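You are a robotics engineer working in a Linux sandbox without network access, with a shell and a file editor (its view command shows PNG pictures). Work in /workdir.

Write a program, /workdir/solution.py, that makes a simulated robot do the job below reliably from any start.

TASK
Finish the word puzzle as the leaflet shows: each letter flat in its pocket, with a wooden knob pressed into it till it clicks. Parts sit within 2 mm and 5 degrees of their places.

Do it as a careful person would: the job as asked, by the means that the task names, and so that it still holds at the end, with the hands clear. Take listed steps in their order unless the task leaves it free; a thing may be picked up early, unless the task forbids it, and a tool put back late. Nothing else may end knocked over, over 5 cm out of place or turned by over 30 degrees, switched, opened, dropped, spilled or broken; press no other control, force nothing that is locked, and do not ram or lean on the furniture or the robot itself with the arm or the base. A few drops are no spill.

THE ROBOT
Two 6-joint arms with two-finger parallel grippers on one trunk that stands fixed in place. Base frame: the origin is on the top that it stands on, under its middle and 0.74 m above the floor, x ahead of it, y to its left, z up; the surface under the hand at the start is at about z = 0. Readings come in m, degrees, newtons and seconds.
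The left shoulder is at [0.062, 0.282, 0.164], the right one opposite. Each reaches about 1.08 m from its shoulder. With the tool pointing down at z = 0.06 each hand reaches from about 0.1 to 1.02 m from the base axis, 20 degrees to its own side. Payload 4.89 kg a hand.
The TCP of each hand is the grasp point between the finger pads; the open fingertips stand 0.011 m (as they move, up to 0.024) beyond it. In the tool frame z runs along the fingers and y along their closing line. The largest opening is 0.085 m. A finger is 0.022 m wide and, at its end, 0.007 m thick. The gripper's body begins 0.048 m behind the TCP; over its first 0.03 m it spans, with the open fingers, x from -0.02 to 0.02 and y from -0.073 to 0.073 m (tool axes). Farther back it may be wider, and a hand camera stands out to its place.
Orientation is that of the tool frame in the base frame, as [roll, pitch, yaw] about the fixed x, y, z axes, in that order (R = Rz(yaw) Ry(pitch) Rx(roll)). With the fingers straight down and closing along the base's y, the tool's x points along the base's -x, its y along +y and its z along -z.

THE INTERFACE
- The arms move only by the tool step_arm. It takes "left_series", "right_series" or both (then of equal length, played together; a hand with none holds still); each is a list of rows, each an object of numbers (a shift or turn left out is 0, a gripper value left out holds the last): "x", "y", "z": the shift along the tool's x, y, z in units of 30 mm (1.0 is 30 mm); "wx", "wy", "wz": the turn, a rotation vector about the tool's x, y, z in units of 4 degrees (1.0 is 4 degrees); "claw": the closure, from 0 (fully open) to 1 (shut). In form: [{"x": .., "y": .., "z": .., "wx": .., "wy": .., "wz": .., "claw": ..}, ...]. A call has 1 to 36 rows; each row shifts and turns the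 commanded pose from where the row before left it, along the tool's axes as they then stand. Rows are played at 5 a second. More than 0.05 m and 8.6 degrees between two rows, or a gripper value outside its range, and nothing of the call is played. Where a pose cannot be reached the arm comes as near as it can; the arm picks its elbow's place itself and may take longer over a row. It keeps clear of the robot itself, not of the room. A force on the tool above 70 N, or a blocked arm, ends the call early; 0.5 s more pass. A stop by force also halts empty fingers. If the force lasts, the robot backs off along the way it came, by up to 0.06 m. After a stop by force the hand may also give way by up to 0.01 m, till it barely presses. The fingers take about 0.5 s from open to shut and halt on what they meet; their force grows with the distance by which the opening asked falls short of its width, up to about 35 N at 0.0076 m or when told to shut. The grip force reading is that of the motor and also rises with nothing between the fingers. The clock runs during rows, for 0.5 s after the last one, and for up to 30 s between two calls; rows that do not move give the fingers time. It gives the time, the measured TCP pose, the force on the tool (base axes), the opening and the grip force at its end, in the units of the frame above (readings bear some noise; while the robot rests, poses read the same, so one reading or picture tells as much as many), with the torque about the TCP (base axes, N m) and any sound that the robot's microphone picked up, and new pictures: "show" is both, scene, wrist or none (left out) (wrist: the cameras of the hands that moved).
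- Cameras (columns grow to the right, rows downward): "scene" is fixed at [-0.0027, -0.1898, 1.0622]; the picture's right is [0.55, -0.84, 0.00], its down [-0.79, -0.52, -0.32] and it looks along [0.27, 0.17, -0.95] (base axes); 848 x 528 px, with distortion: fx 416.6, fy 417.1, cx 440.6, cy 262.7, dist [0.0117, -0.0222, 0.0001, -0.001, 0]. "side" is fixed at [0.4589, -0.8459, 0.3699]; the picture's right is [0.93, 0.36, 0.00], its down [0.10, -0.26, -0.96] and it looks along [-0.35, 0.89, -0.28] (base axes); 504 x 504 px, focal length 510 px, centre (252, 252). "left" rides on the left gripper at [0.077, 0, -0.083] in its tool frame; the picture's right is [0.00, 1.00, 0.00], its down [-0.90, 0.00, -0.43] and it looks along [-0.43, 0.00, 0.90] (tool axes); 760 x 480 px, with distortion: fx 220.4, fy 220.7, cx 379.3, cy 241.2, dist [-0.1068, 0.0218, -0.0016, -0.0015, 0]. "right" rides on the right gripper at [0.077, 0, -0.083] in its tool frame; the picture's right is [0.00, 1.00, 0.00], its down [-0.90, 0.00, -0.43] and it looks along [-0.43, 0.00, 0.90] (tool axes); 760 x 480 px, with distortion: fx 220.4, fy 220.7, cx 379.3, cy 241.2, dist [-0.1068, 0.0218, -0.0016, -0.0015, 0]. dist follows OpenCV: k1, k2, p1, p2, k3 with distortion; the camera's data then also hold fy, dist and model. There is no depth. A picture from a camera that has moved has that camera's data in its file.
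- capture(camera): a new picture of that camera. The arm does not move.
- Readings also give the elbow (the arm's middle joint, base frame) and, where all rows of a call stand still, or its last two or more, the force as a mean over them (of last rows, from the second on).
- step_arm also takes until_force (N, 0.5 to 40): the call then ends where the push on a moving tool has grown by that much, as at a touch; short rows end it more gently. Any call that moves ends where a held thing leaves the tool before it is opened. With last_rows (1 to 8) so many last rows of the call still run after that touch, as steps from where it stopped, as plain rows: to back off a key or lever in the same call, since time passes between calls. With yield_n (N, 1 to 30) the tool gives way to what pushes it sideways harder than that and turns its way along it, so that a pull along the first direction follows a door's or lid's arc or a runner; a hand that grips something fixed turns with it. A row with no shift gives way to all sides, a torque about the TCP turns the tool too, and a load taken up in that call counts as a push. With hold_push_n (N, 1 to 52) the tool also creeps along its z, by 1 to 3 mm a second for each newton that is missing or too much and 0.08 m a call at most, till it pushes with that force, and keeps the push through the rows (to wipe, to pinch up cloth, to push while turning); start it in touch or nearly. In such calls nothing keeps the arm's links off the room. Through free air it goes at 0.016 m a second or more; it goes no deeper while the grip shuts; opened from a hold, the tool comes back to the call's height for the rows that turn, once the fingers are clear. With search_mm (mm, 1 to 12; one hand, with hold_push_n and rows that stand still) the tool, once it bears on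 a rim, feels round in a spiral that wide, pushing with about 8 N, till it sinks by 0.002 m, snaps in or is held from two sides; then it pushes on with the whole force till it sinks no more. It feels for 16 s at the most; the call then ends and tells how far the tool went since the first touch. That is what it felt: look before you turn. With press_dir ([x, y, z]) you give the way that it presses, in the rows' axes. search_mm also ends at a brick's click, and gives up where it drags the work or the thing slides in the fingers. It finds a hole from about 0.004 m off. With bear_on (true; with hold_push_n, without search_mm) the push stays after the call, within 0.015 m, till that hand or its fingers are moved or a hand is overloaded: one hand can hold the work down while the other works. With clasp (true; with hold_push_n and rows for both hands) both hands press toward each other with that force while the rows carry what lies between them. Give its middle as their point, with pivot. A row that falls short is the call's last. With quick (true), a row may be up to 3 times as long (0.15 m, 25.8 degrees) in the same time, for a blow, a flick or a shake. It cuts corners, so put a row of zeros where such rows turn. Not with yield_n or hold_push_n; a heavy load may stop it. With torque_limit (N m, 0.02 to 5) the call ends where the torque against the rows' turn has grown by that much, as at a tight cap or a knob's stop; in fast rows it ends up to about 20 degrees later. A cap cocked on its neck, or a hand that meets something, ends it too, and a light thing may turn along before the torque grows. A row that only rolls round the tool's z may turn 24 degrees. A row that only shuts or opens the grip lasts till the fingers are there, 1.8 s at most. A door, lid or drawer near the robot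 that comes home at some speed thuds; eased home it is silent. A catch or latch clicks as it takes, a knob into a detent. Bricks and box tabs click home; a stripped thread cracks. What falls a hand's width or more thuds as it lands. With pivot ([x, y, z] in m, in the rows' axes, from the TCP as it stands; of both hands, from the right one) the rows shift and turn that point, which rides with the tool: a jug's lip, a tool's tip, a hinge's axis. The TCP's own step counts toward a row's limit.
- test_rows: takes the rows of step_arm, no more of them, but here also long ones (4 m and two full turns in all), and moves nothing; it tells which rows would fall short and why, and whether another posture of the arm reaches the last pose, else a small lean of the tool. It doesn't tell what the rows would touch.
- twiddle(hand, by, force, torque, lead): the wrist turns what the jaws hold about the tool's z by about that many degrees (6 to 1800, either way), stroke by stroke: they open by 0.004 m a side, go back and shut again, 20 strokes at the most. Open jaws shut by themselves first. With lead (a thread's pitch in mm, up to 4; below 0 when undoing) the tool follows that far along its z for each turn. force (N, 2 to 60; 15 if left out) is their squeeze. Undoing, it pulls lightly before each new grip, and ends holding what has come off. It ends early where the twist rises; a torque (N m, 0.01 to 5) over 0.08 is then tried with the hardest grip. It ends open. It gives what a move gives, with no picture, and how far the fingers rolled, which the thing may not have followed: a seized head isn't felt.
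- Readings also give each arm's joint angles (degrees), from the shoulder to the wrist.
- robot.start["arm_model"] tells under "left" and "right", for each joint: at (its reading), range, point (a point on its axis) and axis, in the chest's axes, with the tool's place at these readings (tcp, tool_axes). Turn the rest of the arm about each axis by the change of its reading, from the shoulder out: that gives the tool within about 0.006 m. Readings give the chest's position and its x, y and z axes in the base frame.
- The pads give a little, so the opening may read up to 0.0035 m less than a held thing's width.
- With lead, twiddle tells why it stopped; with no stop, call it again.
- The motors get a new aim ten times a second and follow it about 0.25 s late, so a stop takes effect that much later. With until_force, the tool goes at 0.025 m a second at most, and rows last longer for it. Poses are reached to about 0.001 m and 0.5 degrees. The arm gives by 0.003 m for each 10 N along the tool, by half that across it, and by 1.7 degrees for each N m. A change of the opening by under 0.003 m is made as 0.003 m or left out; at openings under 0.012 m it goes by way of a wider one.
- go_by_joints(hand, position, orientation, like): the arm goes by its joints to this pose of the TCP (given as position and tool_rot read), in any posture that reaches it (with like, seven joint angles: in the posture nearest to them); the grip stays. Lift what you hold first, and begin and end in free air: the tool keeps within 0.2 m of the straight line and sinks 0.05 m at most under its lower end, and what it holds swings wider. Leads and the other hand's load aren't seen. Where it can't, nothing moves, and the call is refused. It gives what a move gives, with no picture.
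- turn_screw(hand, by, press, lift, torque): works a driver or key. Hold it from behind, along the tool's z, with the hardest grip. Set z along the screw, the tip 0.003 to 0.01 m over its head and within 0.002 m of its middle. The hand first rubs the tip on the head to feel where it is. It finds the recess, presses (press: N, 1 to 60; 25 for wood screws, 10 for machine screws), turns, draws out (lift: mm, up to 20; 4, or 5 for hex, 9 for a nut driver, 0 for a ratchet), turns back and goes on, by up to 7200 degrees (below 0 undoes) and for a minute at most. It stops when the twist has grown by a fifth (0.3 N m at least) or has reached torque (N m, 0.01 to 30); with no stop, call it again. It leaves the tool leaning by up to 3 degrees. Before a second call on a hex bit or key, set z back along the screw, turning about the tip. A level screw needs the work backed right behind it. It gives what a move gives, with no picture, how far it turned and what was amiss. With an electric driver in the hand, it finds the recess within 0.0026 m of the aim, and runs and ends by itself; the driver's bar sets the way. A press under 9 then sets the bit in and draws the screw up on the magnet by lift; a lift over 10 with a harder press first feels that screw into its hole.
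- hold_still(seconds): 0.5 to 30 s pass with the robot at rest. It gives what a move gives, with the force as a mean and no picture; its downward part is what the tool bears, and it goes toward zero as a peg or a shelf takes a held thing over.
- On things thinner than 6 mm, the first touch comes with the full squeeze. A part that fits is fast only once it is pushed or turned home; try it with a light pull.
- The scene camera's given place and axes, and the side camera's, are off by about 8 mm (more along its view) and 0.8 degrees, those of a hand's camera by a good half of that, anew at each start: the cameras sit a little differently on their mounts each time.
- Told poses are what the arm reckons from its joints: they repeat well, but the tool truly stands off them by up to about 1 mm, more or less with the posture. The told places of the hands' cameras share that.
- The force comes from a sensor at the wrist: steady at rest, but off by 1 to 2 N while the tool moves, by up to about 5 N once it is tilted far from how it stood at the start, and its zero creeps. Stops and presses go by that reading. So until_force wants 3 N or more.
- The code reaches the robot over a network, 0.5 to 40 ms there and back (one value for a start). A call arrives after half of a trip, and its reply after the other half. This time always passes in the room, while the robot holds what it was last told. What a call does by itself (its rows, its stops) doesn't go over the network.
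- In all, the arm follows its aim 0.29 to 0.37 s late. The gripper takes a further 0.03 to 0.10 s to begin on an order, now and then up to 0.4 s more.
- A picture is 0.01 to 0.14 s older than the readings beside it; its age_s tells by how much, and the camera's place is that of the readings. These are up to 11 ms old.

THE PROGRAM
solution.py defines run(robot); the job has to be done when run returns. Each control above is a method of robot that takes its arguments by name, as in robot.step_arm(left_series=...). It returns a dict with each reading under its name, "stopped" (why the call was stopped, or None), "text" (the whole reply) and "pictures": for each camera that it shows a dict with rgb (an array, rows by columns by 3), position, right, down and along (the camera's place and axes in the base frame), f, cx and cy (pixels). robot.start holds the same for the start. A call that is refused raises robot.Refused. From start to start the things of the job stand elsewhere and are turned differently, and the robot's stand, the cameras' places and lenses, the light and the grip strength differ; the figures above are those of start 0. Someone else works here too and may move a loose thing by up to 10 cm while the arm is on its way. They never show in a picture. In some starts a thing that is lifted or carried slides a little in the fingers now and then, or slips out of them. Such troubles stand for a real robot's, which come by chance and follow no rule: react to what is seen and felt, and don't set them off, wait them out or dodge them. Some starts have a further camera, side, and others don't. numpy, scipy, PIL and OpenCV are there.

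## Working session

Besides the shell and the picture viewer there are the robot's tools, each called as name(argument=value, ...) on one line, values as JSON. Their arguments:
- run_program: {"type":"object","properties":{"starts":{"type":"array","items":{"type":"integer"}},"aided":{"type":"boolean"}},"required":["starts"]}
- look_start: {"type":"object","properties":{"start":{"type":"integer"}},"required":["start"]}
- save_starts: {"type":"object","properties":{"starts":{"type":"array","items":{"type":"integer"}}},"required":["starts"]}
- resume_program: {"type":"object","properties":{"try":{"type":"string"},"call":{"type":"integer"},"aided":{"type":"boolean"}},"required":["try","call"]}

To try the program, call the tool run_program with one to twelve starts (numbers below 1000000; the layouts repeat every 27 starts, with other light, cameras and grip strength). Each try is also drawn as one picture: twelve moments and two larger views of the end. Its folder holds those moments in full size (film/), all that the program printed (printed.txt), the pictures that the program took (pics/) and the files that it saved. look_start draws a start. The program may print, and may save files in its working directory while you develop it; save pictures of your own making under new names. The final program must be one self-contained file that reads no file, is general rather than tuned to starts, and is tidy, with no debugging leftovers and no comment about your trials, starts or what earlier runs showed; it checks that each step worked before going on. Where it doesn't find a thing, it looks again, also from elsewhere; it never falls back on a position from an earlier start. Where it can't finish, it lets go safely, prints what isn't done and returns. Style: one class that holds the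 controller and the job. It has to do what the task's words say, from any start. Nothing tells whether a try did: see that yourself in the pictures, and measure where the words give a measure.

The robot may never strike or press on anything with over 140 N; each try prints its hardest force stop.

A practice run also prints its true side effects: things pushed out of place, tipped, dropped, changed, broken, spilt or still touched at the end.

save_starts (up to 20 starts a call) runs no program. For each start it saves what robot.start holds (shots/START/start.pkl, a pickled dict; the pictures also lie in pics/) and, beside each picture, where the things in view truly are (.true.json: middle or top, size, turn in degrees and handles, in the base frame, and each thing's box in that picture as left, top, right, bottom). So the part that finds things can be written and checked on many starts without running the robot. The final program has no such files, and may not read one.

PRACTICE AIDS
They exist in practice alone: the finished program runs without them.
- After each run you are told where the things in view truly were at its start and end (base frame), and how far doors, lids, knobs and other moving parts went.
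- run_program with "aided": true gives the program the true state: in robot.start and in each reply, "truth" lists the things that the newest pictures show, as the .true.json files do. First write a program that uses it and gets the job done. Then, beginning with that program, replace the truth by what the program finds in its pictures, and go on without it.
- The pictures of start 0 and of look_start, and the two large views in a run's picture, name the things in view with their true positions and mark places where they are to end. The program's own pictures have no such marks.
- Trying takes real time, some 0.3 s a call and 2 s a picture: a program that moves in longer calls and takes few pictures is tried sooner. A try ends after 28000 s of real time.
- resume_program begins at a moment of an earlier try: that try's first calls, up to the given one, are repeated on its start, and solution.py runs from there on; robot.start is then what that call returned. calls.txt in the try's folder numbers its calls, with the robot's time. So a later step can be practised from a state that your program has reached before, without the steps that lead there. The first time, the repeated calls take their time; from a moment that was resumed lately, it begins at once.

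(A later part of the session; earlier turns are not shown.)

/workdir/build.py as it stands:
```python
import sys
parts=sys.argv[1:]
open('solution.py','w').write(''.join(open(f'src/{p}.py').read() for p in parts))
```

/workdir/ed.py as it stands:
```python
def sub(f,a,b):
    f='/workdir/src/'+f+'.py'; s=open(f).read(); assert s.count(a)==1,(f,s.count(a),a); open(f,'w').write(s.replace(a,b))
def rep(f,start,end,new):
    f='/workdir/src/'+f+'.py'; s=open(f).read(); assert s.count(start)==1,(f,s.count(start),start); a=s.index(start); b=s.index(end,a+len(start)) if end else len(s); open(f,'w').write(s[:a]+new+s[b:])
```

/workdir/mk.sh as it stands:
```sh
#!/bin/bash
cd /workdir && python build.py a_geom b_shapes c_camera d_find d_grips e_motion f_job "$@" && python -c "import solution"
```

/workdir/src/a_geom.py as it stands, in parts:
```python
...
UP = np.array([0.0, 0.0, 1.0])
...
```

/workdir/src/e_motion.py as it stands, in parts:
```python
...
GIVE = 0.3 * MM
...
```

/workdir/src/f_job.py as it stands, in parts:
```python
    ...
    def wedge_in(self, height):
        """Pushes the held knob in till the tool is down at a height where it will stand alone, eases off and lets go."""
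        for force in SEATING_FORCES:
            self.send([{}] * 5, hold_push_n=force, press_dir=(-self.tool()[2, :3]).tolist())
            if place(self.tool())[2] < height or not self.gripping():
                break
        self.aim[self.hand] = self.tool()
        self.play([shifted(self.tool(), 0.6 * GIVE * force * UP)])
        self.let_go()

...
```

resume_program(try="048_start173", call=603)

```text
start 173: the program ran to its end; ended at 973 s after 22 calls; force stops 0; side effects: none; picture: runs/049_start173/film.png
truly, at the start (base frame, m): red letter middle [0.098, 0.017, 0.006], turned 162.0 degrees; yellow letter middle [0.091, 0.29, 0.006], turned -153.0 degrees; green letter middle [0.078, 0.177, 0.006], turned -80.0 degrees; blue letter middle [0.218, -0.138, 0.006], turned 26.0 degrees; wooden knob middle [0.29, 0.033, 0.006], turned -145.0 degrees; wooden knob middle [0.118, 0.283, 0.017], turned 35.0 degrees; wooden knob middle [0.305, 0.23, 0.006], turned 127.0 degrees; wooden knob middle [0.098, 0.211, 0.006], turned -90.0 degrees; leaflet middle [0.561, 0.087, 0.133], turned -100.0 degrees; knob block middle [0.335, 0.11, 0.009], turned -90.0 degrees; white supply box middle [0.3, 0.61, 0.028], turned -87.0 degrees; brown supply box middle [0.57, 0.63, 0.05], turned -85.0 degrees; puzzle board middle [0.215, 0.11, 0.006], turned -90.0 degrees
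truly, at the end (base frame, m): red letter middle [0.215, 0.208, 0.011], turned -91.0 degrees; yellow letter middle [0.216, 0.145, 0.011], turned -90.0 degrees; green letter middle [0.216, 0.078, 0.011], turned -91.0 degrees; blue letter middle [0.216, 0.014, 0.011], turned -89.0 degrees; wooden knob middle [0.23, 0.077, 0.024], turned 28.0 degrees; wooden knob middle [0.208, 0.159, 0.024], turned -11.0 degrees; wooden knob middle [0.209, 0.223, 0.024], turned 1.0 degrees; wooden knob middle [0.217, 0.014, 0.027], turned -16.0 degrees; puzzle board middle [0.216, 0.11, 0.006], turned -90.0 degrees; knob block middle [0.335, 0.11, 0.009], turned -90.0 degrees; leaflet middle [0.561, 0.087, 0.133], turned -100.0 degrees; brown supply box middle [0.31, -0.39, 0.028], turned -94.0 degrees
done PLA t 972.7 pics 134
```

```bash
cd /workdir && cut -c1-170 runs/049_start173/log.txt | head -24
```

```text
 <look 0.60> <look 0.92>    in hand v130 w14.8 [ 3.8 -0.3  0.   0.  -0.1 -3.5] knob(217.5,13.6,85.5 y-54.4 d86.4) 
    board [-0.7 -0.   0. ] az32 lean-31 [231.4  21.6  56.1]
    send until_force=5.0 | touch |  [238.   22.   56.5] w14.8 [-1.3  0.1  2.7]
    send until_force=5.0 | touch |  [238.   22.   56.5] w14.8 [-0.9 -0.2  3.5]
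    lower short 5.4 stand_in
    send until_force=5.0 | touch |  [231.2  21.3  55.3] w14.8 [-1.  -0.8  9.2]
    send until_force=5.0 | touch |  [231.2  21.3  55.3] w14.8 [-0.6  0.   2.4]
    lower short 3.8 stand_in
    send hold_push_n=13 |  |  [231.5  21.8  54.5] w14.8 [-1.7 -1.1 11.3]
    send hold_push_n=17 |  |  [232.   21.8  53.4] w14.8 [-2.  -1.4 15.5]
    send hold_push_n=21 |  |  [232.3  21.7  52.7] w14.8 [-1.4 -0.7 18.6]
before release [232.2  21.4  52.9] [-0.8, 0.1, 9.2] [-0.72, 0.36, 8.84]
inspect [222.7  13.7  10.5] v131-133 t972.7
    Y(217.7,14.4,5.0 y-89.3 d-0.0 r0.0) seated 
    knob(219.0,15.2,36.2 y-159.6 d79.5)  
```

```bash
cd /workdir && python - <<'EOF'
from ed import *
sub('f_job','0.6 * GIVE * force * UP','GIVE * force * UP')
EOF
./mk.sh dev_log && cp -r src src_bak10; cat sm.sh
```

```text
#!/bin/bash
# sm.sh RUNNUMBER: setbacks per start
for d in /workdir/runs/$1_*; do f=$d/log.txt; echo "== ${d##*_}: takes $(grep -c '^take' $f) rolls $(grep -c ROLL $f) left $(grep -c 'take left' $f) noclick $(grep -c 'PRESSED . False' $f) drops $(grep -c 'left the tool' $f) scans $(grep -c '^scan' $f) tf $(grep -c 'travel failed' $f) pecks $(grep -c 'short.*stand_in' $f) lay $(grep -c 'short.*lay_in' $f)"; grep -o 'Setback.*' $f | sed 's/Setback at the//' | uniq -c; done
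```

run_program(starts=[108,110,26,146,142,173,49,112,172,181,131,167])

```text
start 108: the program ran to its end; ended at 655 s after 428 calls; force stops 0; side effects: none; picture: runs/050_start108/film.png
truly, at the start (base frame, m): red letter middle [0.056, -0.127, 0.006], turned 134.0 degrees; yellow letter middle [0.122, 0.298, 0.006], turned 174.0 degrees; green letter middle [0.353, 0.335, 0.006], turned -172.0 degrees; blue letter middle [0.395, -0.107, 0.006], turned -153.0 degrees; wooden knob middle [0.253, 0.038, 0.017], turned 72.0 degrees; wooden knob middle [0.11, 0.151, 0.006], turned 54.0 degrees; wooden knob middle [0.325, -0.259, 0.006], turned -73.0 degrees; wooden knob middle [0.193, 0.104, 0.013], turned -26.0 degrees; leaflet middle [0.564, 0.132, 0.133], turned -87.0 degrees; white supply box middle [0.56, -0.47, 0.05], turned -92.0 degrees; knob block middle [0.335, 0.06, 0.009], turned -90.0 degrees; brown supply box middle [0.57, 0.58, 0.05], turned -85.0 degrees; brown supply box middle [0.31, -0.44, 0.028], turned -94.0 degrees; white supply box middle [0.3, 0.56, 0.028], turned -87.0 degrees; puzzle board middle [0.215, 0.06, 0.006], turned -90.0 degrees
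truly, at the end (base frame, m): red letter middle [0.214, 0.158, 0.011], turned -90.0 degrees; yellow letter middle [0.214, 0.095, 0.011], turned -90.0 degrees; green letter middle [0.215, 0.028, 0.011], turned -90.0 degrees; blue letter middle [0.214, -0.036, 0.011], turned -90.0 degrees; wooden knob middle [0.206, 0.109, 0.024], turned 147.0 degrees; wooden knob middle [0.229, 0.028, 0.024], turned -163.0 degrees; wooden knob middle [0.214, -0.036, 0.024], turned 29.0 degrees; wooden knob middle [0.208, 0.173, 0.024], turned -57.0 degrees; puzzle board middle [0.214, 0.06, 0.006], turned -90.0 degrees; knob block middle [0.335, 0.06, 0.009], turned -90.0 degrees; leaflet middle [0.564, 0.132, 0.133], turned -87.0 degrees
done PLAY t 654.7 pics 92 cpu 70

start 110: the program ran to its end; ended at 631 s after 405 calls; force stops 0; side effects: none; picture: runs/050_start110/film.png
truly, at the start (base frame, m): red letter middle [0.046, -0.095, 0.006], turned -77.0 degrees; yellow letter middle [0.083, 0.203, 0.006], turned 25.0 degrees; green letter middle [0.287, 0.325, 0.006], turned 72.0 degrees; blue letter middle [0.378, -0.126, 0.006], turned -7.0 degrees; wooden knob middle [0.103, -0.118, 0.006], turned -122.0 degrees; wooden knob middle [0.365, 0.214, 0.006], turned -136.0 degrees; wooden knob middle [0.399, 0.043, 0.006], turned -82.0 degrees; wooden knob middle [0.399, 0.141, 0.006], turned -26.0 degrees; leaflet middle [0.572, 0.091, 0.133], turned -83.0 degrees; brown supply box middle [0.57, 0.58, 0.05], turned -85.0 degrees; knob block middle [0.335, 0.06, 0.009], turned -90.0 degrees; white supply box middle [0.3, 0.56, 0.028], turned -87.0 degrees
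truly, at the end (base frame, m): red letter middle [0.216, 0.159, 0.011], turned -90.0 degrees; yellow letter middle [0.216, 0.096, 0.011], turned -90.0 degrees; green letter middle [0.216, 0.029, 0.011], turned -90.0 degrees; blue letter middle [0.217, -0.035, 0.011], turned -90.0 degrees; wooden knob middle [0.21, 0.173, 0.024], turned -105.0 degrees; wooden knob middle [0.208, 0.11, 0.024], turned 88.0 degrees; wooden knob middle [0.217, -0.035, 0.024], turned 0.0 degrees; wooden knob middle [0.23, 0.029, 0.024], turned 105.0 degrees; puzzle board middle [0.216, 0.061, 0.006], turned -90.0 degrees; knob block middle [0.335, 0.06, 0.009], turned -90.0 degrees
done PLAY t 630.9 pics 89 cpu 72

start 26: the program ran to its end; ended at 632 s after 400 calls; force stops 0; side effects: none; picture: runs/050_start26/film.png
truly, at the start (base frame, m): red letter middle [0.261, -0.213, 0.006], turned -66.0 degrees; yellow letter middle [0.254, 0.283, 0.006], turned 95.0 degrees; green letter middle [0.249, 0.385, 0.006], turned -125.0 degrees; blue letter middle [0.418, -0.093, 0.006], turned -17.0 degrees; wooden knob middle [0.396, -0.221, 0.006], turned -14.0 degrees; wooden knob middle [0.119, 0.287, 0.006], turned 74.0 degrees; wooden knob middle [0.376, 0.202, 0.006], turned 146.0 degrees; wooden knob middle [0.281, -0.034, 0.014], turned -6.0 degrees; leaflet middle [0.584, 0.007, 0.133], turned -90.0 degrees; knob block middle [0.335, 0.06, 0.009], turned -90.0 degrees; brown supply box middle [0.57, 0.58, 0.05], turned -85.0 degrees; white supply box middle [0.56, -0.47, 0.05], turned -92.0 degrees; puzzle board middle [0.215, 0.06, 0.006], turned -90.0 degrees
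truly, at the end (base frame, m): red letter middle [0.216, 0.159, 0.011], turned -89.0 degrees; yellow letter middle [0.215, 0.095, 0.011], turned -89.0 degrees; green letter middle [0.215, 0.028, 0.011], turned -90.0 degrees; blue letter middle [0.216, -0.036, 0.011], turned -90.0 degrees; wooden knob middle [0.216, -0.036, 0.024], turned -1.0 degrees; wooden knob middle [0.209, 0.173, 0.024], turned 150.0 degrees; wooden knob middle [0.207, 0.109, 0.024], turned 75.0 degrees; wooden knob middle [0.229, 0.028, 0.024], turned -15.0 degrees; puzzle board middle [0.215, 0.06, 0.006], turned -90.0 degrees; knob block middle [0.335, 0.06, 0.009], turned -90.0 degrees; leaflet middle [0.584, 0.007, 0.133], turned -90.0 degrees
done PLAY t 632.2 pics 86 cpu 64

start 146: the program ran to its end; ended at 668 s after 435 calls; force stops 0; side effects: none; picture: runs/050_start146/film.png
truly, at the start (base frame, m): red letter middle [0.098, 0.017, 0.006], turned 162.0 degrees; yellow letter middle [0.091, 0.29, 0.006], turned -153.0 degrees; green letter middle [0.078, 0.177, 0.006], turned -80.0 degrees; blue letter middle [0.218, -0.138, 0.006], turned 26.0 degrees; wooden knob middle [0.29, 0.033, 0.006], turned -145.0 degrees; wooden knob middle [0.118, 0.283, 0.017], turned 35.0 degrees; wooden knob middle [0.305, 0.23, 0.006], turned 127.0 degrees; wooden knob middle [0.098, 0.211, 0.006], turned -90.0 degrees; leaflet middle [0.561, 0.087, 0.133], turned -100.0 degrees; knob block middle [0.335, 0.11, 0.009], turned -90.0 degrees; brown supply box middle [0.57, 0.63, 0.05], turned -85.0 degrees; white supply box middle [0.3, 0.61, 0.028], turned -87.0 degrees; puzzle board middle [0.215, 0.11, 0.006], turned -90.0 degrees
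truly, at the end (base frame, m): red letter middle [0.214, 0.208, 0.011], turned -90.0 degrees; yellow letter middle [0.214, 0.145, 0.011], turned -90.0 degrees; green letter middle [0.216, 0.078, 0.011], turned -90.0 degrees; blue letter middle [0.216, 0.015, 0.011], turned -90.0 degrees; wooden knob middle [0.216, 0.015, 0.024], turned 14.0 degrees; wooden knob middle [0.206, 0.159, 0.024], turned 21.0 degrees; wooden knob middle [0.209, 0.223, 0.024], turned 1.0 degrees; wooden knob middle [0.23, 0.078, 0.024], turned 16.0 degrees; puzzle board middle [0.215, 0.11, 0.006], turned -90.0 degrees; knob block middle [0.335, 0.11, 0.009], turned -90.0 degrees; leaflet middle [0.561, 0.087, 0.133], turned -100.0 degrees
done PLAY t 668.2 pics 86 cpu 71

start 142: the program ran to its end; ended at 780 s after 500 calls; force stops 0; side effects: none; picture: runs/050_start142/film.png
truly, at the start (base frame, m): red letter middle [0.367, -0.044, 0.006], turned 11.0 degrees; yellow letter middle [0.372, 0.131, 0.006], turned 19.0 degrees; green letter middle [0.34, 0.261, 0.006], turned 49.0 degrees; blue letter middle [0.265, -0.223, 0.006], turned 36.0 degrees; wooden knob middle [0.088, 0.17, 0.006], turned 155.0 degrees; wooden knob middle [0.294, -0.138, 0.006], turned 11.0 degrees; wooden knob middle [0.076, -0.175, 0.006], turned 134.0 degrees; wooden knob middle [0.215, 0.129, 0.017], turned -174.0 degrees; brown supply box middle [0.52, 0.58, 0.05], turned -85.0 degrees; leaflet middle [0.534, 0.109, 0.133], turned -93.0 degrees; white supply box middle [0.25, 0.56, 0.028], turned -87.0 degrees; white supply box middle [0.51, -0.47, 0.05], turned -92.0 degrees; knob block middle [0.285, 0.06, 0.009], turned -90.0 degrees
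truly, at the end (base frame, m): red letter middle [0.165, 0.158, 0.011], turned -91.0 degrees; yellow letter middle [0.164, 0.095, 0.011], turned -89.0 degrees; green letter middle [0.164, 0.029, 0.011], turned -90.0 degrees; blue letter middle [0.164, -0.036, 0.011], turned -90.0 degrees; wooden knob middle [0.179, 0.029, 0.025], turned -45.0 degrees; wooden knob middle [0.159, 0.173, 0.024], turned -89.0 degrees; wooden knob middle [0.164, -0.036, 0.024], turned -45.0 degrees; wooden knob middle [0.156, 0.108, 0.024], turned 45.0 degrees; puzzle board middle [0.165, 0.06, 0.006], turned -90.0 degrees; knob block middle [0.285, 0.06, 0.009], turned -90.0 degrees; leaflet middle [0.534, 0.109, 0.133], turned -93.0 degrees
done PLAY t 779.8 pics 109 cpu 93

start 173: the program ran to its end; ended at 705 s after 442 calls; force stops 0; side effects: none; picture: runs/050_start173/film.png
truly, at the start (base frame, m): red letter middle [0.098, 0.017, 0.006], turned 162.0 degrees; yellow letter middle [0.091, 0.29, 0.006], turned -153.0 degrees; green letter middle [0.078, 0.177, 0.006], turned -80.0 degrees; blue letter middle [0.218, -0.138, 0.006], turned 26.0 degrees; wooden knob middle [0.29, 0.033, 0.006], turned -145.0 degrees; wooden knob middle [0.118, 0.283, 0.017], turned 35.0 degrees; wooden knob middle [0.305, 0.23, 0.006], turned 127.0 degrees; wooden knob middle [0.098, 0.211, 0.006], turned -90.0 degrees; leaflet middle [0.561, 0.087, 0.133], turned -100.0 degrees; knob block middle [0.335, 0.11, 0.009], turned -90.0 degrees; white supply box middle [0.3, 0.61, 0.028], turned -87.0 degrees; brown supply box middle [0.57, 0.63, 0.05], turned -85.0 degrees; puzzle board middle [0.215, 0.11, 0.006], turned -90.0 degrees
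truly, at the end (base frame, m): red letter middle [0.216, 0.21, 0.011], turned -90.0 degrees; yellow letter middle [0.216, 0.146, 0.011], turned -89.0 degrees; green letter middle [0.216, 0.079, 0.011], turned -91.0 degrees; blue letter middle [0.216, 0.015, 0.011], turned -91.0 degrees; wooden knob middle [0.216, 0.016, 0.025], turned 16.0 degrees; wooden knob middle [0.208, 0.16, 0.024], turned 60.0 degrees; wooden knob middle [0.21, 0.224, 0.024], turned -1.0 degrees; wooden knob middle [0.229, 0.078, 0.024], turned 118.0 degrees; puzzle board middle [0.216, 0.111, 0.006], turned -90.0 degrees; knob block middle [0.335, 0.11, 0.009], turned -90.0 degrees; leaflet middle [0.561, 0.087, 0.133], turned -100.0 degrees
done PLAY t 704.5 pics 91 cpu 77

start 49: the program ran to its end; ended at 684 s after 434 calls; force stops 0; side effects: none; picture: runs/050_start49/film.png
truly, at the start (base frame, m): red letter middle [0.103, -0.091, 0.006], turned -41.0 degrees; yellow letter middle [0.271, 0.337, 0.006], turned -142.0 degrees; green letter middle [0.341, 0.189, 0.006], turned 171.0 degrees; blue letter middle [0.353, -0.238, 0.006], turned -169.0 degrees; wooden knob middle [0.103, -0.081, 0.017], turned -115.0 degrees; wooden knob middle [0.391, 0.088, 0.006], turned -73.0 degrees; wooden knob middle [0.281, -0.203, 0.006], turned -25.0 degrees; wooden knob middle [0.191, 0.238, 0.006], turned 73.0 degrees; leaflet middle [0.538, 0.16, 0.133], turned -89.0 degrees; white supply box middle [0.56, -0.47, 0.05], turned -92.0 degrees; knob block middle [0.353, 0.01, 0.009], turned -85.0 degrees; brown supply box middle [0.31, -0.44, 0.028], turned -94.0 degrees; puzzle board middle [0.215, 0.06, 0.006], turned -90.0 degrees
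truly, at the end (base frame, m): red letter middle [0.216, 0.159, 0.011], turned -90.0 degrees; yellow letter middle [0.215, 0.096, 0.011], turned -90.0 degrees; green letter middle [0.216, 0.028, 0.011], turned -90.0 degrees; blue letter middle [0.215, -0.035, 0.011], turned -90.0 degrees; wooden knob middle [0.21, 0.174, 0.024], turned -137.0 degrees; wooden knob middle [0.23, 0.028, 0.024], turned 119.0 degrees; wooden knob middle [0.215, -0.035, 0.024], turned 45.0 degrees; wooden knob middle [0.207, 0.11, 0.024], turned 15.0 degrees; puzzle board middle [0.216, 0.06, 0.006], turned -90.0 degrees; knob block middle [0.353, 0.01, 0.009], turned -85.0 degrees; leaflet middle [0.538, 0.16, 0.133], turned -89.0 degrees
done PLAY t 684.1 pics 93 cpu 70

start 112: the program ran to its end; ended at 653 s after 427 calls; force stops 0; side effects: none; picture: runs/050_start112/film.png
truly, at the start (base frame, m): red letter middle [0.259, -0.113, 0.006], turned 102.0 degrees; yellow letter middle [0.196, 0.461, 0.006], turned 108.0 degrees; green letter middle [0.354, 0.317, 0.006], turned -32.0 degrees; blue letter middle [0.462, 0.043, 0.006], turned -151.0 degrees; wooden knob middle [0.453, 0.234, 0.006], turned -125.0 degrees; wooden knob middle [0.427, 0.385, 0.006], turned -44.0 degrees; wooden knob middle [0.197, -0.072, 0.006], turned -159.0 degrees; wooden knob middle [0.423, 0.076, 0.006], turned 11.0 degrees; white supply box middle [0.35, 0.61, 0.028], turned -87.0 degrees; brown supply box middle [0.62, 0.63, 0.05], turned -85.0 degrees; leaflet middle [0.663, 0.113, 0.133], turned -91.0 degrees; knob block middle [0.388, 0.076, 0.009], turned -96.0 degrees; white supply box middle [0.61, -0.42, 0.05], turned -92.0 degrees
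truly, at the end (base frame, m): red letter middle [0.264, 0.208, 0.011], turned -91.0 degrees; yellow letter middle [0.265, 0.144, 0.011], turned -90.0 degrees; green letter middle [0.264, 0.079, 0.011], turned -89.0 degrees; blue letter middle [0.263, 0.014, 0.011], turned -90.0 degrees; wooden knob middle [0.278, 0.079, 0.024], turned 15.0 degrees; wooden knob middle [0.264, 0.014, 0.024], turned 46.0 degrees; wooden knob middle [0.258, 0.223, 0.024], turned -75.0 degrees; wooden knob middle [0.257, 0.158, 0.024], turned -119.0 degrees; puzzle board middle [0.264, 0.11, 0.006], turned -90.0 degrees; knob block middle [0.388, 0.076, 0.009], turned -96.0 degrees; leaflet middle [0.663, 0.113, 0.133], turned -91.0 degrees
done PLAY t 653.1 pics 86 cpu 65

start 172: the program ran to its end; ended at 207 s after 130 calls; force stops 0; side effects: none; picture: runs/050_start172/film.png
truly, at the start (base frame, m): red letter middle [0.118, 0.076, 0.006], turned -67.0 degrees; yellow letter middle [0.287, 0.556, 0.006], turned -98.0 degrees; green letter middle [0.479, 0.334, 0.006], turned 79.0 degrees; blue letter middle [0.44, 0.001, 0.006], turned 174.0 degrees; wooden knob middle [0.316, 0.035, 0.006], turned -129.0 degrees; wooden knob middle [0.424, 0.17, 0.006], turned 77.0 degrees; wooden knob middle [0.172, 0.412, 0.006], turned 144.0 degrees; wooden knob middle [0.385, 0.446, 0.006], turned 171.0 degrees; white supply box middle [0.35, 0.71, 0.028], turned -87.0 degrees; knob block middle [0.385, 0.21, 0.009], turned -90.0 degrees; leaflet middle [0.662, 0.285, 0.133], turned -89.0 degrees; puzzle board middle [0.265, 0.21, 0.006], turned -90.0 degrees; brown supply box middle [0.62, 0.73, 0.05], turned -85.0 degrees; brown supply box middle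 [0.36, -0.29, 0.028], turned -94.0 degrees
truly, at the end (base frame, m): red letter middle [0.118, 0.076, 0.006], turned -67.0 degrees; yellow letter middle [0.287, 0.556, 0.006], turned -98.0 degrees; green letter middle [0.479, 0.334, 0.006], turned 79.0 degrees; blue letter middle [0.44, 0.001, 0.006], turned 174.0 degrees; wooden knob middle [0.316, 0.035, 0.006], turned -129.0 degrees; wooden knob middle [0.424, 0.17, 0.006], turned 77.0 degrees; wooden knob middle [0.172, 0.412, 0.006], turned 144.0 degrees; wooden knob middle [0.385, 0.446, 0.006], turned 171.0 degrees; puzzle board middle [0.265, 0.21, 0.006], turned -90.0 degrees; knob block middle [0.385, 0.21, 0.009], turned -90.0 degrees; brown supply box middle [0.36, -0.29, 0.028], turned -94.0 degrees
done  t 206.6 pics 62 cpu 38

start 181: the program ran to its end; ended at 843 s after 542 calls; force stops 0; side effects: none; picture: runs/050_start181/film.png
truly, at the start (base frame, m): red letter middle [0.322, -0.123, 0.006], turned -91.0 degrees; yellow letter middle [0.302, 0.384, 0.006], turned 136.0 degrees; green letter middle [0.438, 0.303, 0.006], turned 7.0 degrees; blue letter middle [0.103, -0.008, 0.006], turned 26.0 degrees; wooden knob middle [0.486, -0.01, 0.006], turned -27.0 degrees; wooden knob middle [0.279, -0.015, 0.018], turned 153.0 degrees; wooden knob middle [0.378, 0.235, 0.007], turned -34.0 degrees; wooden knob middle [0.396, -0.166, 0.006], turned 13.0 degrees; brown supply box middle [0.62, 0.63, 0.05], turned -85.0 degrees; leaflet middle [0.627, 0.18, 0.133], turned -95.0 degrees; knob block middle [0.385, 0.11, 0.009], turned -90.0 degrees; white supply box middle [0.35, 0.61, 0.028], turned -87.0 degrees; puzzle board middle [0.265, 0.11, 0.006],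 turned -90.0 degrees; white supply box middle [0.61, -0.42, 0.05], turned -92.0 degrees
truly, at the end (base frame, m): red letter middle [0.265, 0.208, 0.011], turned -90.0 degrees; yellow letter middle [0.265, 0.145, 0.011], turned -89.0 degrees; green letter middle [0.265, 0.078, 0.011], turned -90.0 degrees; blue letter middle [0.266, 0.013, 0.011], turned -90.0 degrees; wooden knob middle [0.267, 0.013, 0.024], turned 135.0 degrees; wooden knob middle [0.257, 0.159, 0.024], turned -93.0 degrees; wooden knob middle [0.279, 0.078, 0.024], turned 121.0 degrees; wooden knob middle [0.259, 0.223, 0.024], turned -33.0 degrees; puzzle board middle [0.265, 0.11, 0.006], turned -90.0 degrees; knob block middle [0.385, 0.11, 0.009], turned -90.0 degrees; leaflet middle [0.627, 0.18, 0.133], turned -95.0 degrees
done PLAY t 843.0 pics 123 cpu 95

start 131: the program ran to its end; ended at 868 s after 569 calls; force stops 0; side effects: none; picture: runs/050_start131/film.png
truly, at the start (base frame, m): red letter middle [0.137, -0.282, 0.006], turned -124.0 degrees; yellow letter middle [0.078, 0.244, 0.006], turned -48.0 degrees; green letter middle [0.261, 0.348, 0.006], turned -42.0 degrees; blue letter middle [0.306, -0.164, 0.006], turned -137.0 degrees; wooden knob middle [0.402, 0.256, 0.006], turned 19.0 degrees; wooden knob middle [0.069, 0.219, 0.017], turned -143.0 degrees; wooden knob middle [0.413, 0.2, 0.006], turned -37.0 degrees; wooden knob middle [0.18, -0.099, 0.006], turned -31.0 degrees; brown supply box middle [0.57, 0.58, 0.05], turned -85.0 degrees; leaflet middle [0.586, 0.107, 0.133], turned -90.0 degrees; white supply box middle [0.3, 0.56, 0.028], turned -87.0 degrees; knob block middle [0.335, 0.06, 0.009], turned -90.0 degrees
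truly, at the end (base frame, m): red letter middle [0.216, 0.159, 0.011], turned -90.0 degrees; yellow letter middle [0.216, 0.096, 0.011], turned -90.0 degrees; green letter middle [0.215, 0.029, 0.011], turned -90.0 degrees; blue letter middle [0.215, -0.035, 0.011], turned -90.0 degrees; wooden knob middle [0.229, 0.029, 0.024], turned 75.0 degrees; wooden knob middle [0.21, 0.174, 0.024], turned 135.0 degrees; wooden knob middle [0.215, -0.035, 0.024], turned -73.0 degrees; wooden knob middle [0.208, 0.11, 0.024], turned -135.0 degrees; puzzle board middle [0.215, 0.061, 0.006], turned -90.0 degrees; knob block middle [0.335, 0.06, 0.009], turned -90.0 degrees; leaflet middle [0.586, 0.107, 0.133], turned -90.0 degrees; brown supply box middle [0.31, -0.44, 0.028], turned -94.0 degrees
done PLAY t 867.6 pics 127 cpu 82

start 167: the program ran to its end; ended at 945 s after 616 calls; force stops 0; side effects: none; picture: runs/050_start167/film.png
truly, at the start (base frame, m): red letter middle [0.146, -0.111, 0.006], turned -101.0 degrees; yellow letter middle [0.381, 0.225, 0.006], turned -93.0 degrees; green letter middle [0.284, 0.407, 0.006], turned 63.0 degrees; blue letter middle [0.292, -0.069, 0.006], turned -128.0 degrees; wooden knob middle [0.039, 0.257, 0.006], turned 169.0 degrees; wooden knob middle [0.112, 0.314, 0.006], turned -146.0 degrees; wooden knob middle [0.199, 0.128, 0.018], turned -20.0 degrees; wooden knob middle [0.048, 0.122, 0.006], turned -170.0 degrees; leaflet middle [0.553, 0.093, 0.133], turned -92.0 degrees; brown supply box middle [0.52, 0.63, 0.05], turned -85.0 degrees; knob block middle [0.285, 0.11, 0.009], turned -90.0 degrees; white supply box middle [0.25, 0.61, 0.028], turned -87.0 degrees; puzzle board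 middle [0.165, 0.11, 0.006], turned -90.0 degrees
truly, at the end (base frame, m): red letter middle [0.165, 0.209, 0.011], turned -90.0 degrees; yellow letter middle [0.165, 0.145, 0.011], turned -89.0 degrees; green letter middle [0.166, 0.079, 0.011], turned -90.0 degrees; blue letter middle [0.165, 0.015, 0.011], turned -90.0 degrees; wooden knob middle [0.18, 0.079, 0.024], turned 16.0 degrees; wooden knob middle [0.165, 0.015, 0.024], turned 90.0 degrees; wooden knob middle [0.159, 0.223, 0.024], turned -16.0 degrees; wooden knob middle [0.157, 0.159, 0.024], turned 30.0 degrees; puzzle board middle [0.165, 0.11, 0.006], turned -90.0 degrees; knob block middle [0.285, 0.11, 0.009], turned -90.0 degrees; leaflet middle [0.553, 0.093, 0.133], turned -92.0 degrees
done PLAY t 944.5 pics 139 cpu 90
```

```bash
cd /workdir; cut -c1-220 runs/050_start172/log.txt | head -60; echo; head -8 runs/041_start172/log.txt | cut -c1-260; ./sm.sh 050; python u66.py | tail -22
```

```text
calibrate right 5 B(263.9,209.1,-0.0 y-90.1 d-0.0 r0.0) [ -1.5   1.9 -12.   -0.   -0.1  -0.3]
scan 11 P(111.0,89.4,-0.0 y-67.0 d0.0 r0.0) L(289.0,566.4,-0.0 y-98.1 d-0.0 r0.0) A(476.9,331.4,-0.0 y79.1 d-0.0 r-0.0) Y(437.1,-0.0,-0.0 y174.7 d0.0 r-0.0) block(384.0,208.6,-0.0 y-90.0 d-0.0 r-0.0) k[418.9 169.1   7.2]
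inspect [117.1  81.5   5.5] v11-13 t68.7
    P(111.5,88.4,-0.0 y-67.2 d-0.0 r0.0)  
Setback at the P: no grip can be had on a part.
inspect [117.6  80.5   5.5] v14-16 t75.6
    P(111.1,88.5,-0.0 y-67.3 d-0.0 r0.0)  
Setback at the P: no grip can be had on a part.
inspect [117.2  80.5   5.5] v17-19 t85.5
    P(111.4,88.7,-0.0 y-67.4 d0.0 r0.0)  
Setback at the P: no grip can be had on a part.
inspect [117.5  80.7   5.5] v20-22 t92.2
    P(111.5,88.9,-0.0 y-67.3 d0.0 r0.0)  
Setback at the P: no grip can be had on a part.
inspect [117.7  80.9   5.5] v23-25 t100.2
    P(111.4,89.0,-0.0 y-67.3 d0.0 r0.0)  
Setback at the P: no grip can be had on a part.
inspect [117.5  81.    5.5] v26-28 t107.3
    P(111.6,88.5,-0.0 y-67.2 d-0.0 r0.0)  
Setback at the P: no grip can be had on a part.
inspect [117.8  80.5   5.5] v29-31 t113.5
    P(111.3,88.5,-0.0 y-67.4 d-0.0 r0.0)  
Setback at the P: no grip can be had on a part.
inspect [117.4  80.5   5.5] v32-34 t120.2
    P(111.5,88.7,-0.0 y-67.3 d-0.0 r0.0)  
Setback at the P: no grip can be had on a part.
inspect [117.6  80.7   5.5] v35-37 t131.0
    P(111.1,88.7,-0.0 y-67.5 d0.0 r0.0)  
Setback at the P: no grip can be had on a part.
inspect [117.2  80.7   5.5] v38-40 t139.9
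    P(111.9,88.6,-0.0 y-67.5 d-0.0 r0.0)  
Setback at the P: no grip can be had on a part.
inspect [118.   80.6   5.5] v41-43 t148.1
    P(111.5,89.0,-0.0 y-67.4 d0.0 r0.0)  
Setback at the P: no grip can be had on a part.
inspect [117.6  81.    5.5] v44-46 t159.8
    P(111.5,88.7,-0.0 y-67.5 d0.0 r0.0)  
Setback at the P: no grip can be had on a part.
inspect [117.6  80.7   5.5] v47-49 t168.5
    P(111.1,88.8,-0.0 y-67.4 d0.0 r0.0)  
Setback at the P: no grip can be had on a part.
inspect [117.3  80.8   5.5] v50-52 t177.2
    P(111.5,88.8,-0.0 y-67.4 d0.0 r0.0)  
Setback at the P: no grip can be had on a part.
inspect [117.6  80.8   5.5] v53-55 t188.4
    P(111.9,88.5,-0.0 y-67.3 d-0.0 r-0.0)  
Setback at the P: no grip can be had on a part.
inspect [118.   80.5   5.5] v56-58 t196.0
    P(111.7,88.6,-0.0 y-67.3 d-0.0 r0.0)  
Setback at the P: no grip can be had on a part.
inspect [117.8  80.6   5.5] v59-61 t203.8
    P(111.5,88.6,-0.0 y-67.4 d-0.0 r0.0)  
Setback at the P: no grip can be had on a part.
Not finished, as there were too many setbacks. Still to do: P, L, A, Y.

calibrate right 5 B(264.0,208.9,-0.0 y-89.9 d-0.0 r0.0) [ -1.8   2.4 -11.8   0.1  -0.   -0.4]
scan 11 P(111.2,88.7,-0.0 y-66.8 d0.0 r0.0) L(287.8,566.3,-0.0 y-98.0 d-0.0 r0.0) A(476.2,331.8,-0.0 y79.3 d-0.0 r-0.0) Y(437.3,0.4,-0.0 y174.9 d0.0 r-0.0) block(383.8,208.8,-0.0 y-89.8 d-0.0 r-0.0) k[421.  168.9   7. ]0.51 k[173.  408.9   7. ]0.49 k[385.  438
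inspect [117.4  80.8   5.5] v11-13 t60.1
    P(111.3,88.5,-0.0 y-67.1 d0.0 r-0.0)  
take right P(111.3,88.5,-0.0 y-67.1 d0.0 r-0.0) az23 lean0 w45.3 open57.3 cost0.4 v14
 <come 0.98>    lower short 0.0 take
    holds w45.1 [-0.   0.   0.  -0.1  0.1 -0.1]
 <look 0.89> <look 0.89>    in hand v15 w45.1 [ 1.4  1.2 -0.1  0.9  0.5  0.9] P(264.3,320.3,55.3 y-88.8 d0.7 r1.2) 
== start108: takes 11 rolls 1 left 0 noclick 0 drops 2 scans 1 tf 2 pecks 7 lay 4
      1  P: a part has slipped out.
      1  L: a part has slipped out.
== start110: takes 10 rolls 0 left 0 noclick 0 drops 0 scans 1 tf 0 pecks 8 lay 4
      1  L: a part is not where it was.
== start112: takes 10 rolls 0 left 0 noclick 0 drops 0 scans 1 tf 0 pecks 9 lay 4
== start131: takes 15 rolls 1 left 0 noclick 0 drops 3 scans 2 tf 1 pecks 10 lay 3
      1  L: a part has slipped out.
      1  Y: a part has slipped out.
      1  Y: a part sits badly in the fingers.
      1  Y: a part has slipped out.
      1  Y: the hand was held up on its way down.
== start142: takes 14 rolls 0 left 0 noclick 0 drops 1 scans 1 tf 1 pecks 8 lay 5
      1  P: a part is not where it was.
      1  L: a part has slipped out.
== start146: takes 10 rolls 0 left 0 noclick 0 drops 0 scans 1 tf 0 pecks 12 lay 4
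== start167: takes 21 rolls 0 left 0 noclick 0 drops 3 scans 1 tf 4 pecks 9 lay 4
      1  A: the arm did not get where it was going.
      1  A: a part sits badly in the fingers.
      2  A: a part has slipped out.
      1  Y: a part has slipped out.
      1  Y: the arm did not get where it was going.
      1  Y: a part sits badly in the fingers.
== start172: takes 0 rolls 0 left 0 noclick 0 drops 0 scans 1 tf 0 pecks 0 lay 0
     17  P: no grip can be had on a part.
== start173: takes 10 rolls 0 left 0 noclick 0 drops 0 scans 1 tf 0 pecks 8 lay 9
== start181: takes 14 rolls 1 left 0 noclick 0 drops 4 scans 2 tf 2 pecks 8 lay 3
      1  P: a part has slipped out.
      1  A: a part has slipped out.
      2  Y: a part has slipped out.
== start26: takes 10 rolls 0 left 0 noclick 0 drops 0 scans 1 tf 0 pecks 8 lay 4
== start49: takes 11 rolls 0 left 0 noclick 0 drops 0 scans 1 tf 0 pecks 8 lay 4
      1  Y: the grip is not the one planned.
030_start131 [ 45.7   1.1   1.5  -1.1   0.4   6.   14.3 -31.    1. ] 19
030_start137 [-15.4   1.    1.1  -0.6  -0.5   6.7  14.5 -38.    2. ] -
030_start142 [-11.    1.2   1.4   0.3  -0.3   7.2  14.7 -38.    1. ] -
030_start142 [ -4.6   1.5   1.7  -0.5  -0.4   6.9  14.7 -45.    1. ] 19
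038_start146 [  0.    1.5   1.6  -0.8   0.    6.6  14.9 -38.    1. ] 14
038_start146 [  4.3   1.5   1.7  -1.8   0.8   6.9  14.4 -38.    1. ] -
038_start146 [  7.8   1.2   1.7  -1.5  -0.4   6.5  14.9 -28.    2. ] -
push 13 147 topples 8
 dip peck sink fx fy fz w lean n
[[ 81.1   1.1   1.9  -2.2  -2.6   8.5  14.3 -45.1   1. ]
 [ 84.3   1.4   2.9  -1.5  -1.5   9.7  14.4 -38.    1. ]
 [ 86.    1.6   3.3  -0.8  -0.7  10.2  14.4 -32.    1. ]
 [ 87.7   2.2   4.    0.8   0.5  10.7  14.5 -31.    1. ]
 [ 89.3   2.6   6.4   1.9   2.1  11.1  14.8 -27.8   2.1]]
040_start110 [  6.3   1.4   2.    1.9  -1.5  10.6  14.4 -31.    1. ] -
040_start146 [  7.3   1.4   3.1   0.   -0.7  10.6  14.9 -39.    1. ] 24
040_start26 [  7.7   1.4   2.4  -0.9   0.4  10.6  14.5 -45.    1. ] -
041_start173 [  7.1   1.    1.2   0.1  -0.3  11.1  14.4 -46.    1. ] -
041_start173 [ 84.6   1.5   2.    0.   -2.1  10.8  14.8 -31.    1. ] -
041_start173 [ 38.5   0.9   2.1   0.7  -2.2  10.2  14.4 -31.    1. ] 24
048_start173 [ 62.9   1.5   1.9  -1.5  -0.3  10.3  14.4 -31.    1. ] -
049_start173 [ 79.5   1.2   2.   -1.   -0.8  11.3  14.8 -31.    1. ] -
```

```bash
cd /workdir && sed -n 1,34p src/d_find.py; diff <(sed -n '/^def layers/,/^def evidence/p' src_bak9/c_camera.py) <(sed -n '/^def layers/,/^def evidence/p' src/c_camera.py); cat u32.py
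```

```text
def hand_pieces(opening):
    """Convex pieces, in the tool's axes, that cover what a hand's camera sees of that hand."""
    def bar(*ends):
        return np.linspace(*(grid([-x, x], [y0, y1], [z]) for x, y0, y1, z in ends), 8).reshape(-1, 3)

    half, tip = opening / 2, fingertip(opening)
    pad = bar((PAD_HALF_WIDTH, half, half + 0.008, tip), (PAD_HALF_WIDTH, half, half + 0.009, tip - 0.038))
    inner_link = bar((0.0125, half, half + 0.012, tip - 0.041), (0.02, 0.005, 0.026, -0.085))
    outer_link = bar((0.007, half + 0.01, half + 0.032, tip - 0.044), (0.007, 0.015, 0.072, -0.068 - 0.4 * half))
    body = bar((0.018, -0.027, 0.027, -0.053), (0.038, -0.04, 0.04, -0.08))
    return [body] + [piece * [1, side, 1] for piece in (pad, inner_link, outer_link) for side in (-1, 1)]


def best(rated_poses):
    return max(rated_poses, key=lambda pair: pair[0])


def fit_mounting(views, rough):
    """The board's pose, fitted together with the correction of the views' camera; None, and no correction, if that fails."""
    shape, camera = SHAPES["board"], views[0].camera
    searched = (find_flat([view], shape, place(rough), 0.17, 2.5 * MM, 3)[1] for view in views[::-1])
    for guess in itertools.chain([rough], searched):
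        for pose in (guess, guess @ frame(0 * UP, 180)):
            for count in range(1, len(views) + 1):
                pose = fit(views[:count], shape, pose, FLAT, (12, 8, 5, 3, 2), calibrate=True)
            pose = fit(views, shape, pose, FLAT, (2, 1.5, 1.5), calibrate=True)
            if agreement(views, shape, pose) > 0.8:
                return pose
            camera.correction = np.eye(4)
    return None


15c15
<         if colour == "wood":
---
>         if "wood" in colour:
17,18c17,18
<             field = ramp(share, *toward) * (1 - ramp(off, 0.8, 1.5)) + view.light
<         view.layers[colour] = like, field - view.light * (colour == "brown")
---
>             field = ramp(share, *toward) * (1 - ramp(off, 0.8, 1.5))
>         view.layers[colour] = like, field + view.light * LIGHTER.get(colour, 0)
from sets import *
import multiprocessing as mp,time
_a=agreement; LOG=[]
def agreement(v,s,p):
    a=_a(v,s,p)
    if sys._getframe(1).f_code.co_name=='fit_mounting': LOG.append(round(float(a),2))
    return a
import lv; lv.agreement=agreement
def job(run):
    cam=Record(correction=np.eye(4),white=None,board=None); LOG.clear()
    W=[load(run,n,cam) for n in range(6)]; V=[load(run,n,cam) for n in range(6,11)]
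    table=vec(.25,.1,0)
    cam.white=table_tint(W,plane(table,(.25,.4),5*MM))
    s,b0=find_flat(W,SHAPES['board'],table,(.3,.45),4*MM,6)
    b=fit_mounting(V,b0); old=meta(run,11)['camera']
    return f"{run[:3]}/{run[9:]} wide {s:.2f} {LOG}"+('' if b is None or old.board is None else f" d{np.abs(to_twist(inverse(old.correction)@cam.correction)[:3]).max()*1e3:.1f}")
with mp.Pool(2) as P: print(' | '.join(P.map(job,[r[5:] for r in sorted(glob.glob('runs/02[023]*'))])))
```

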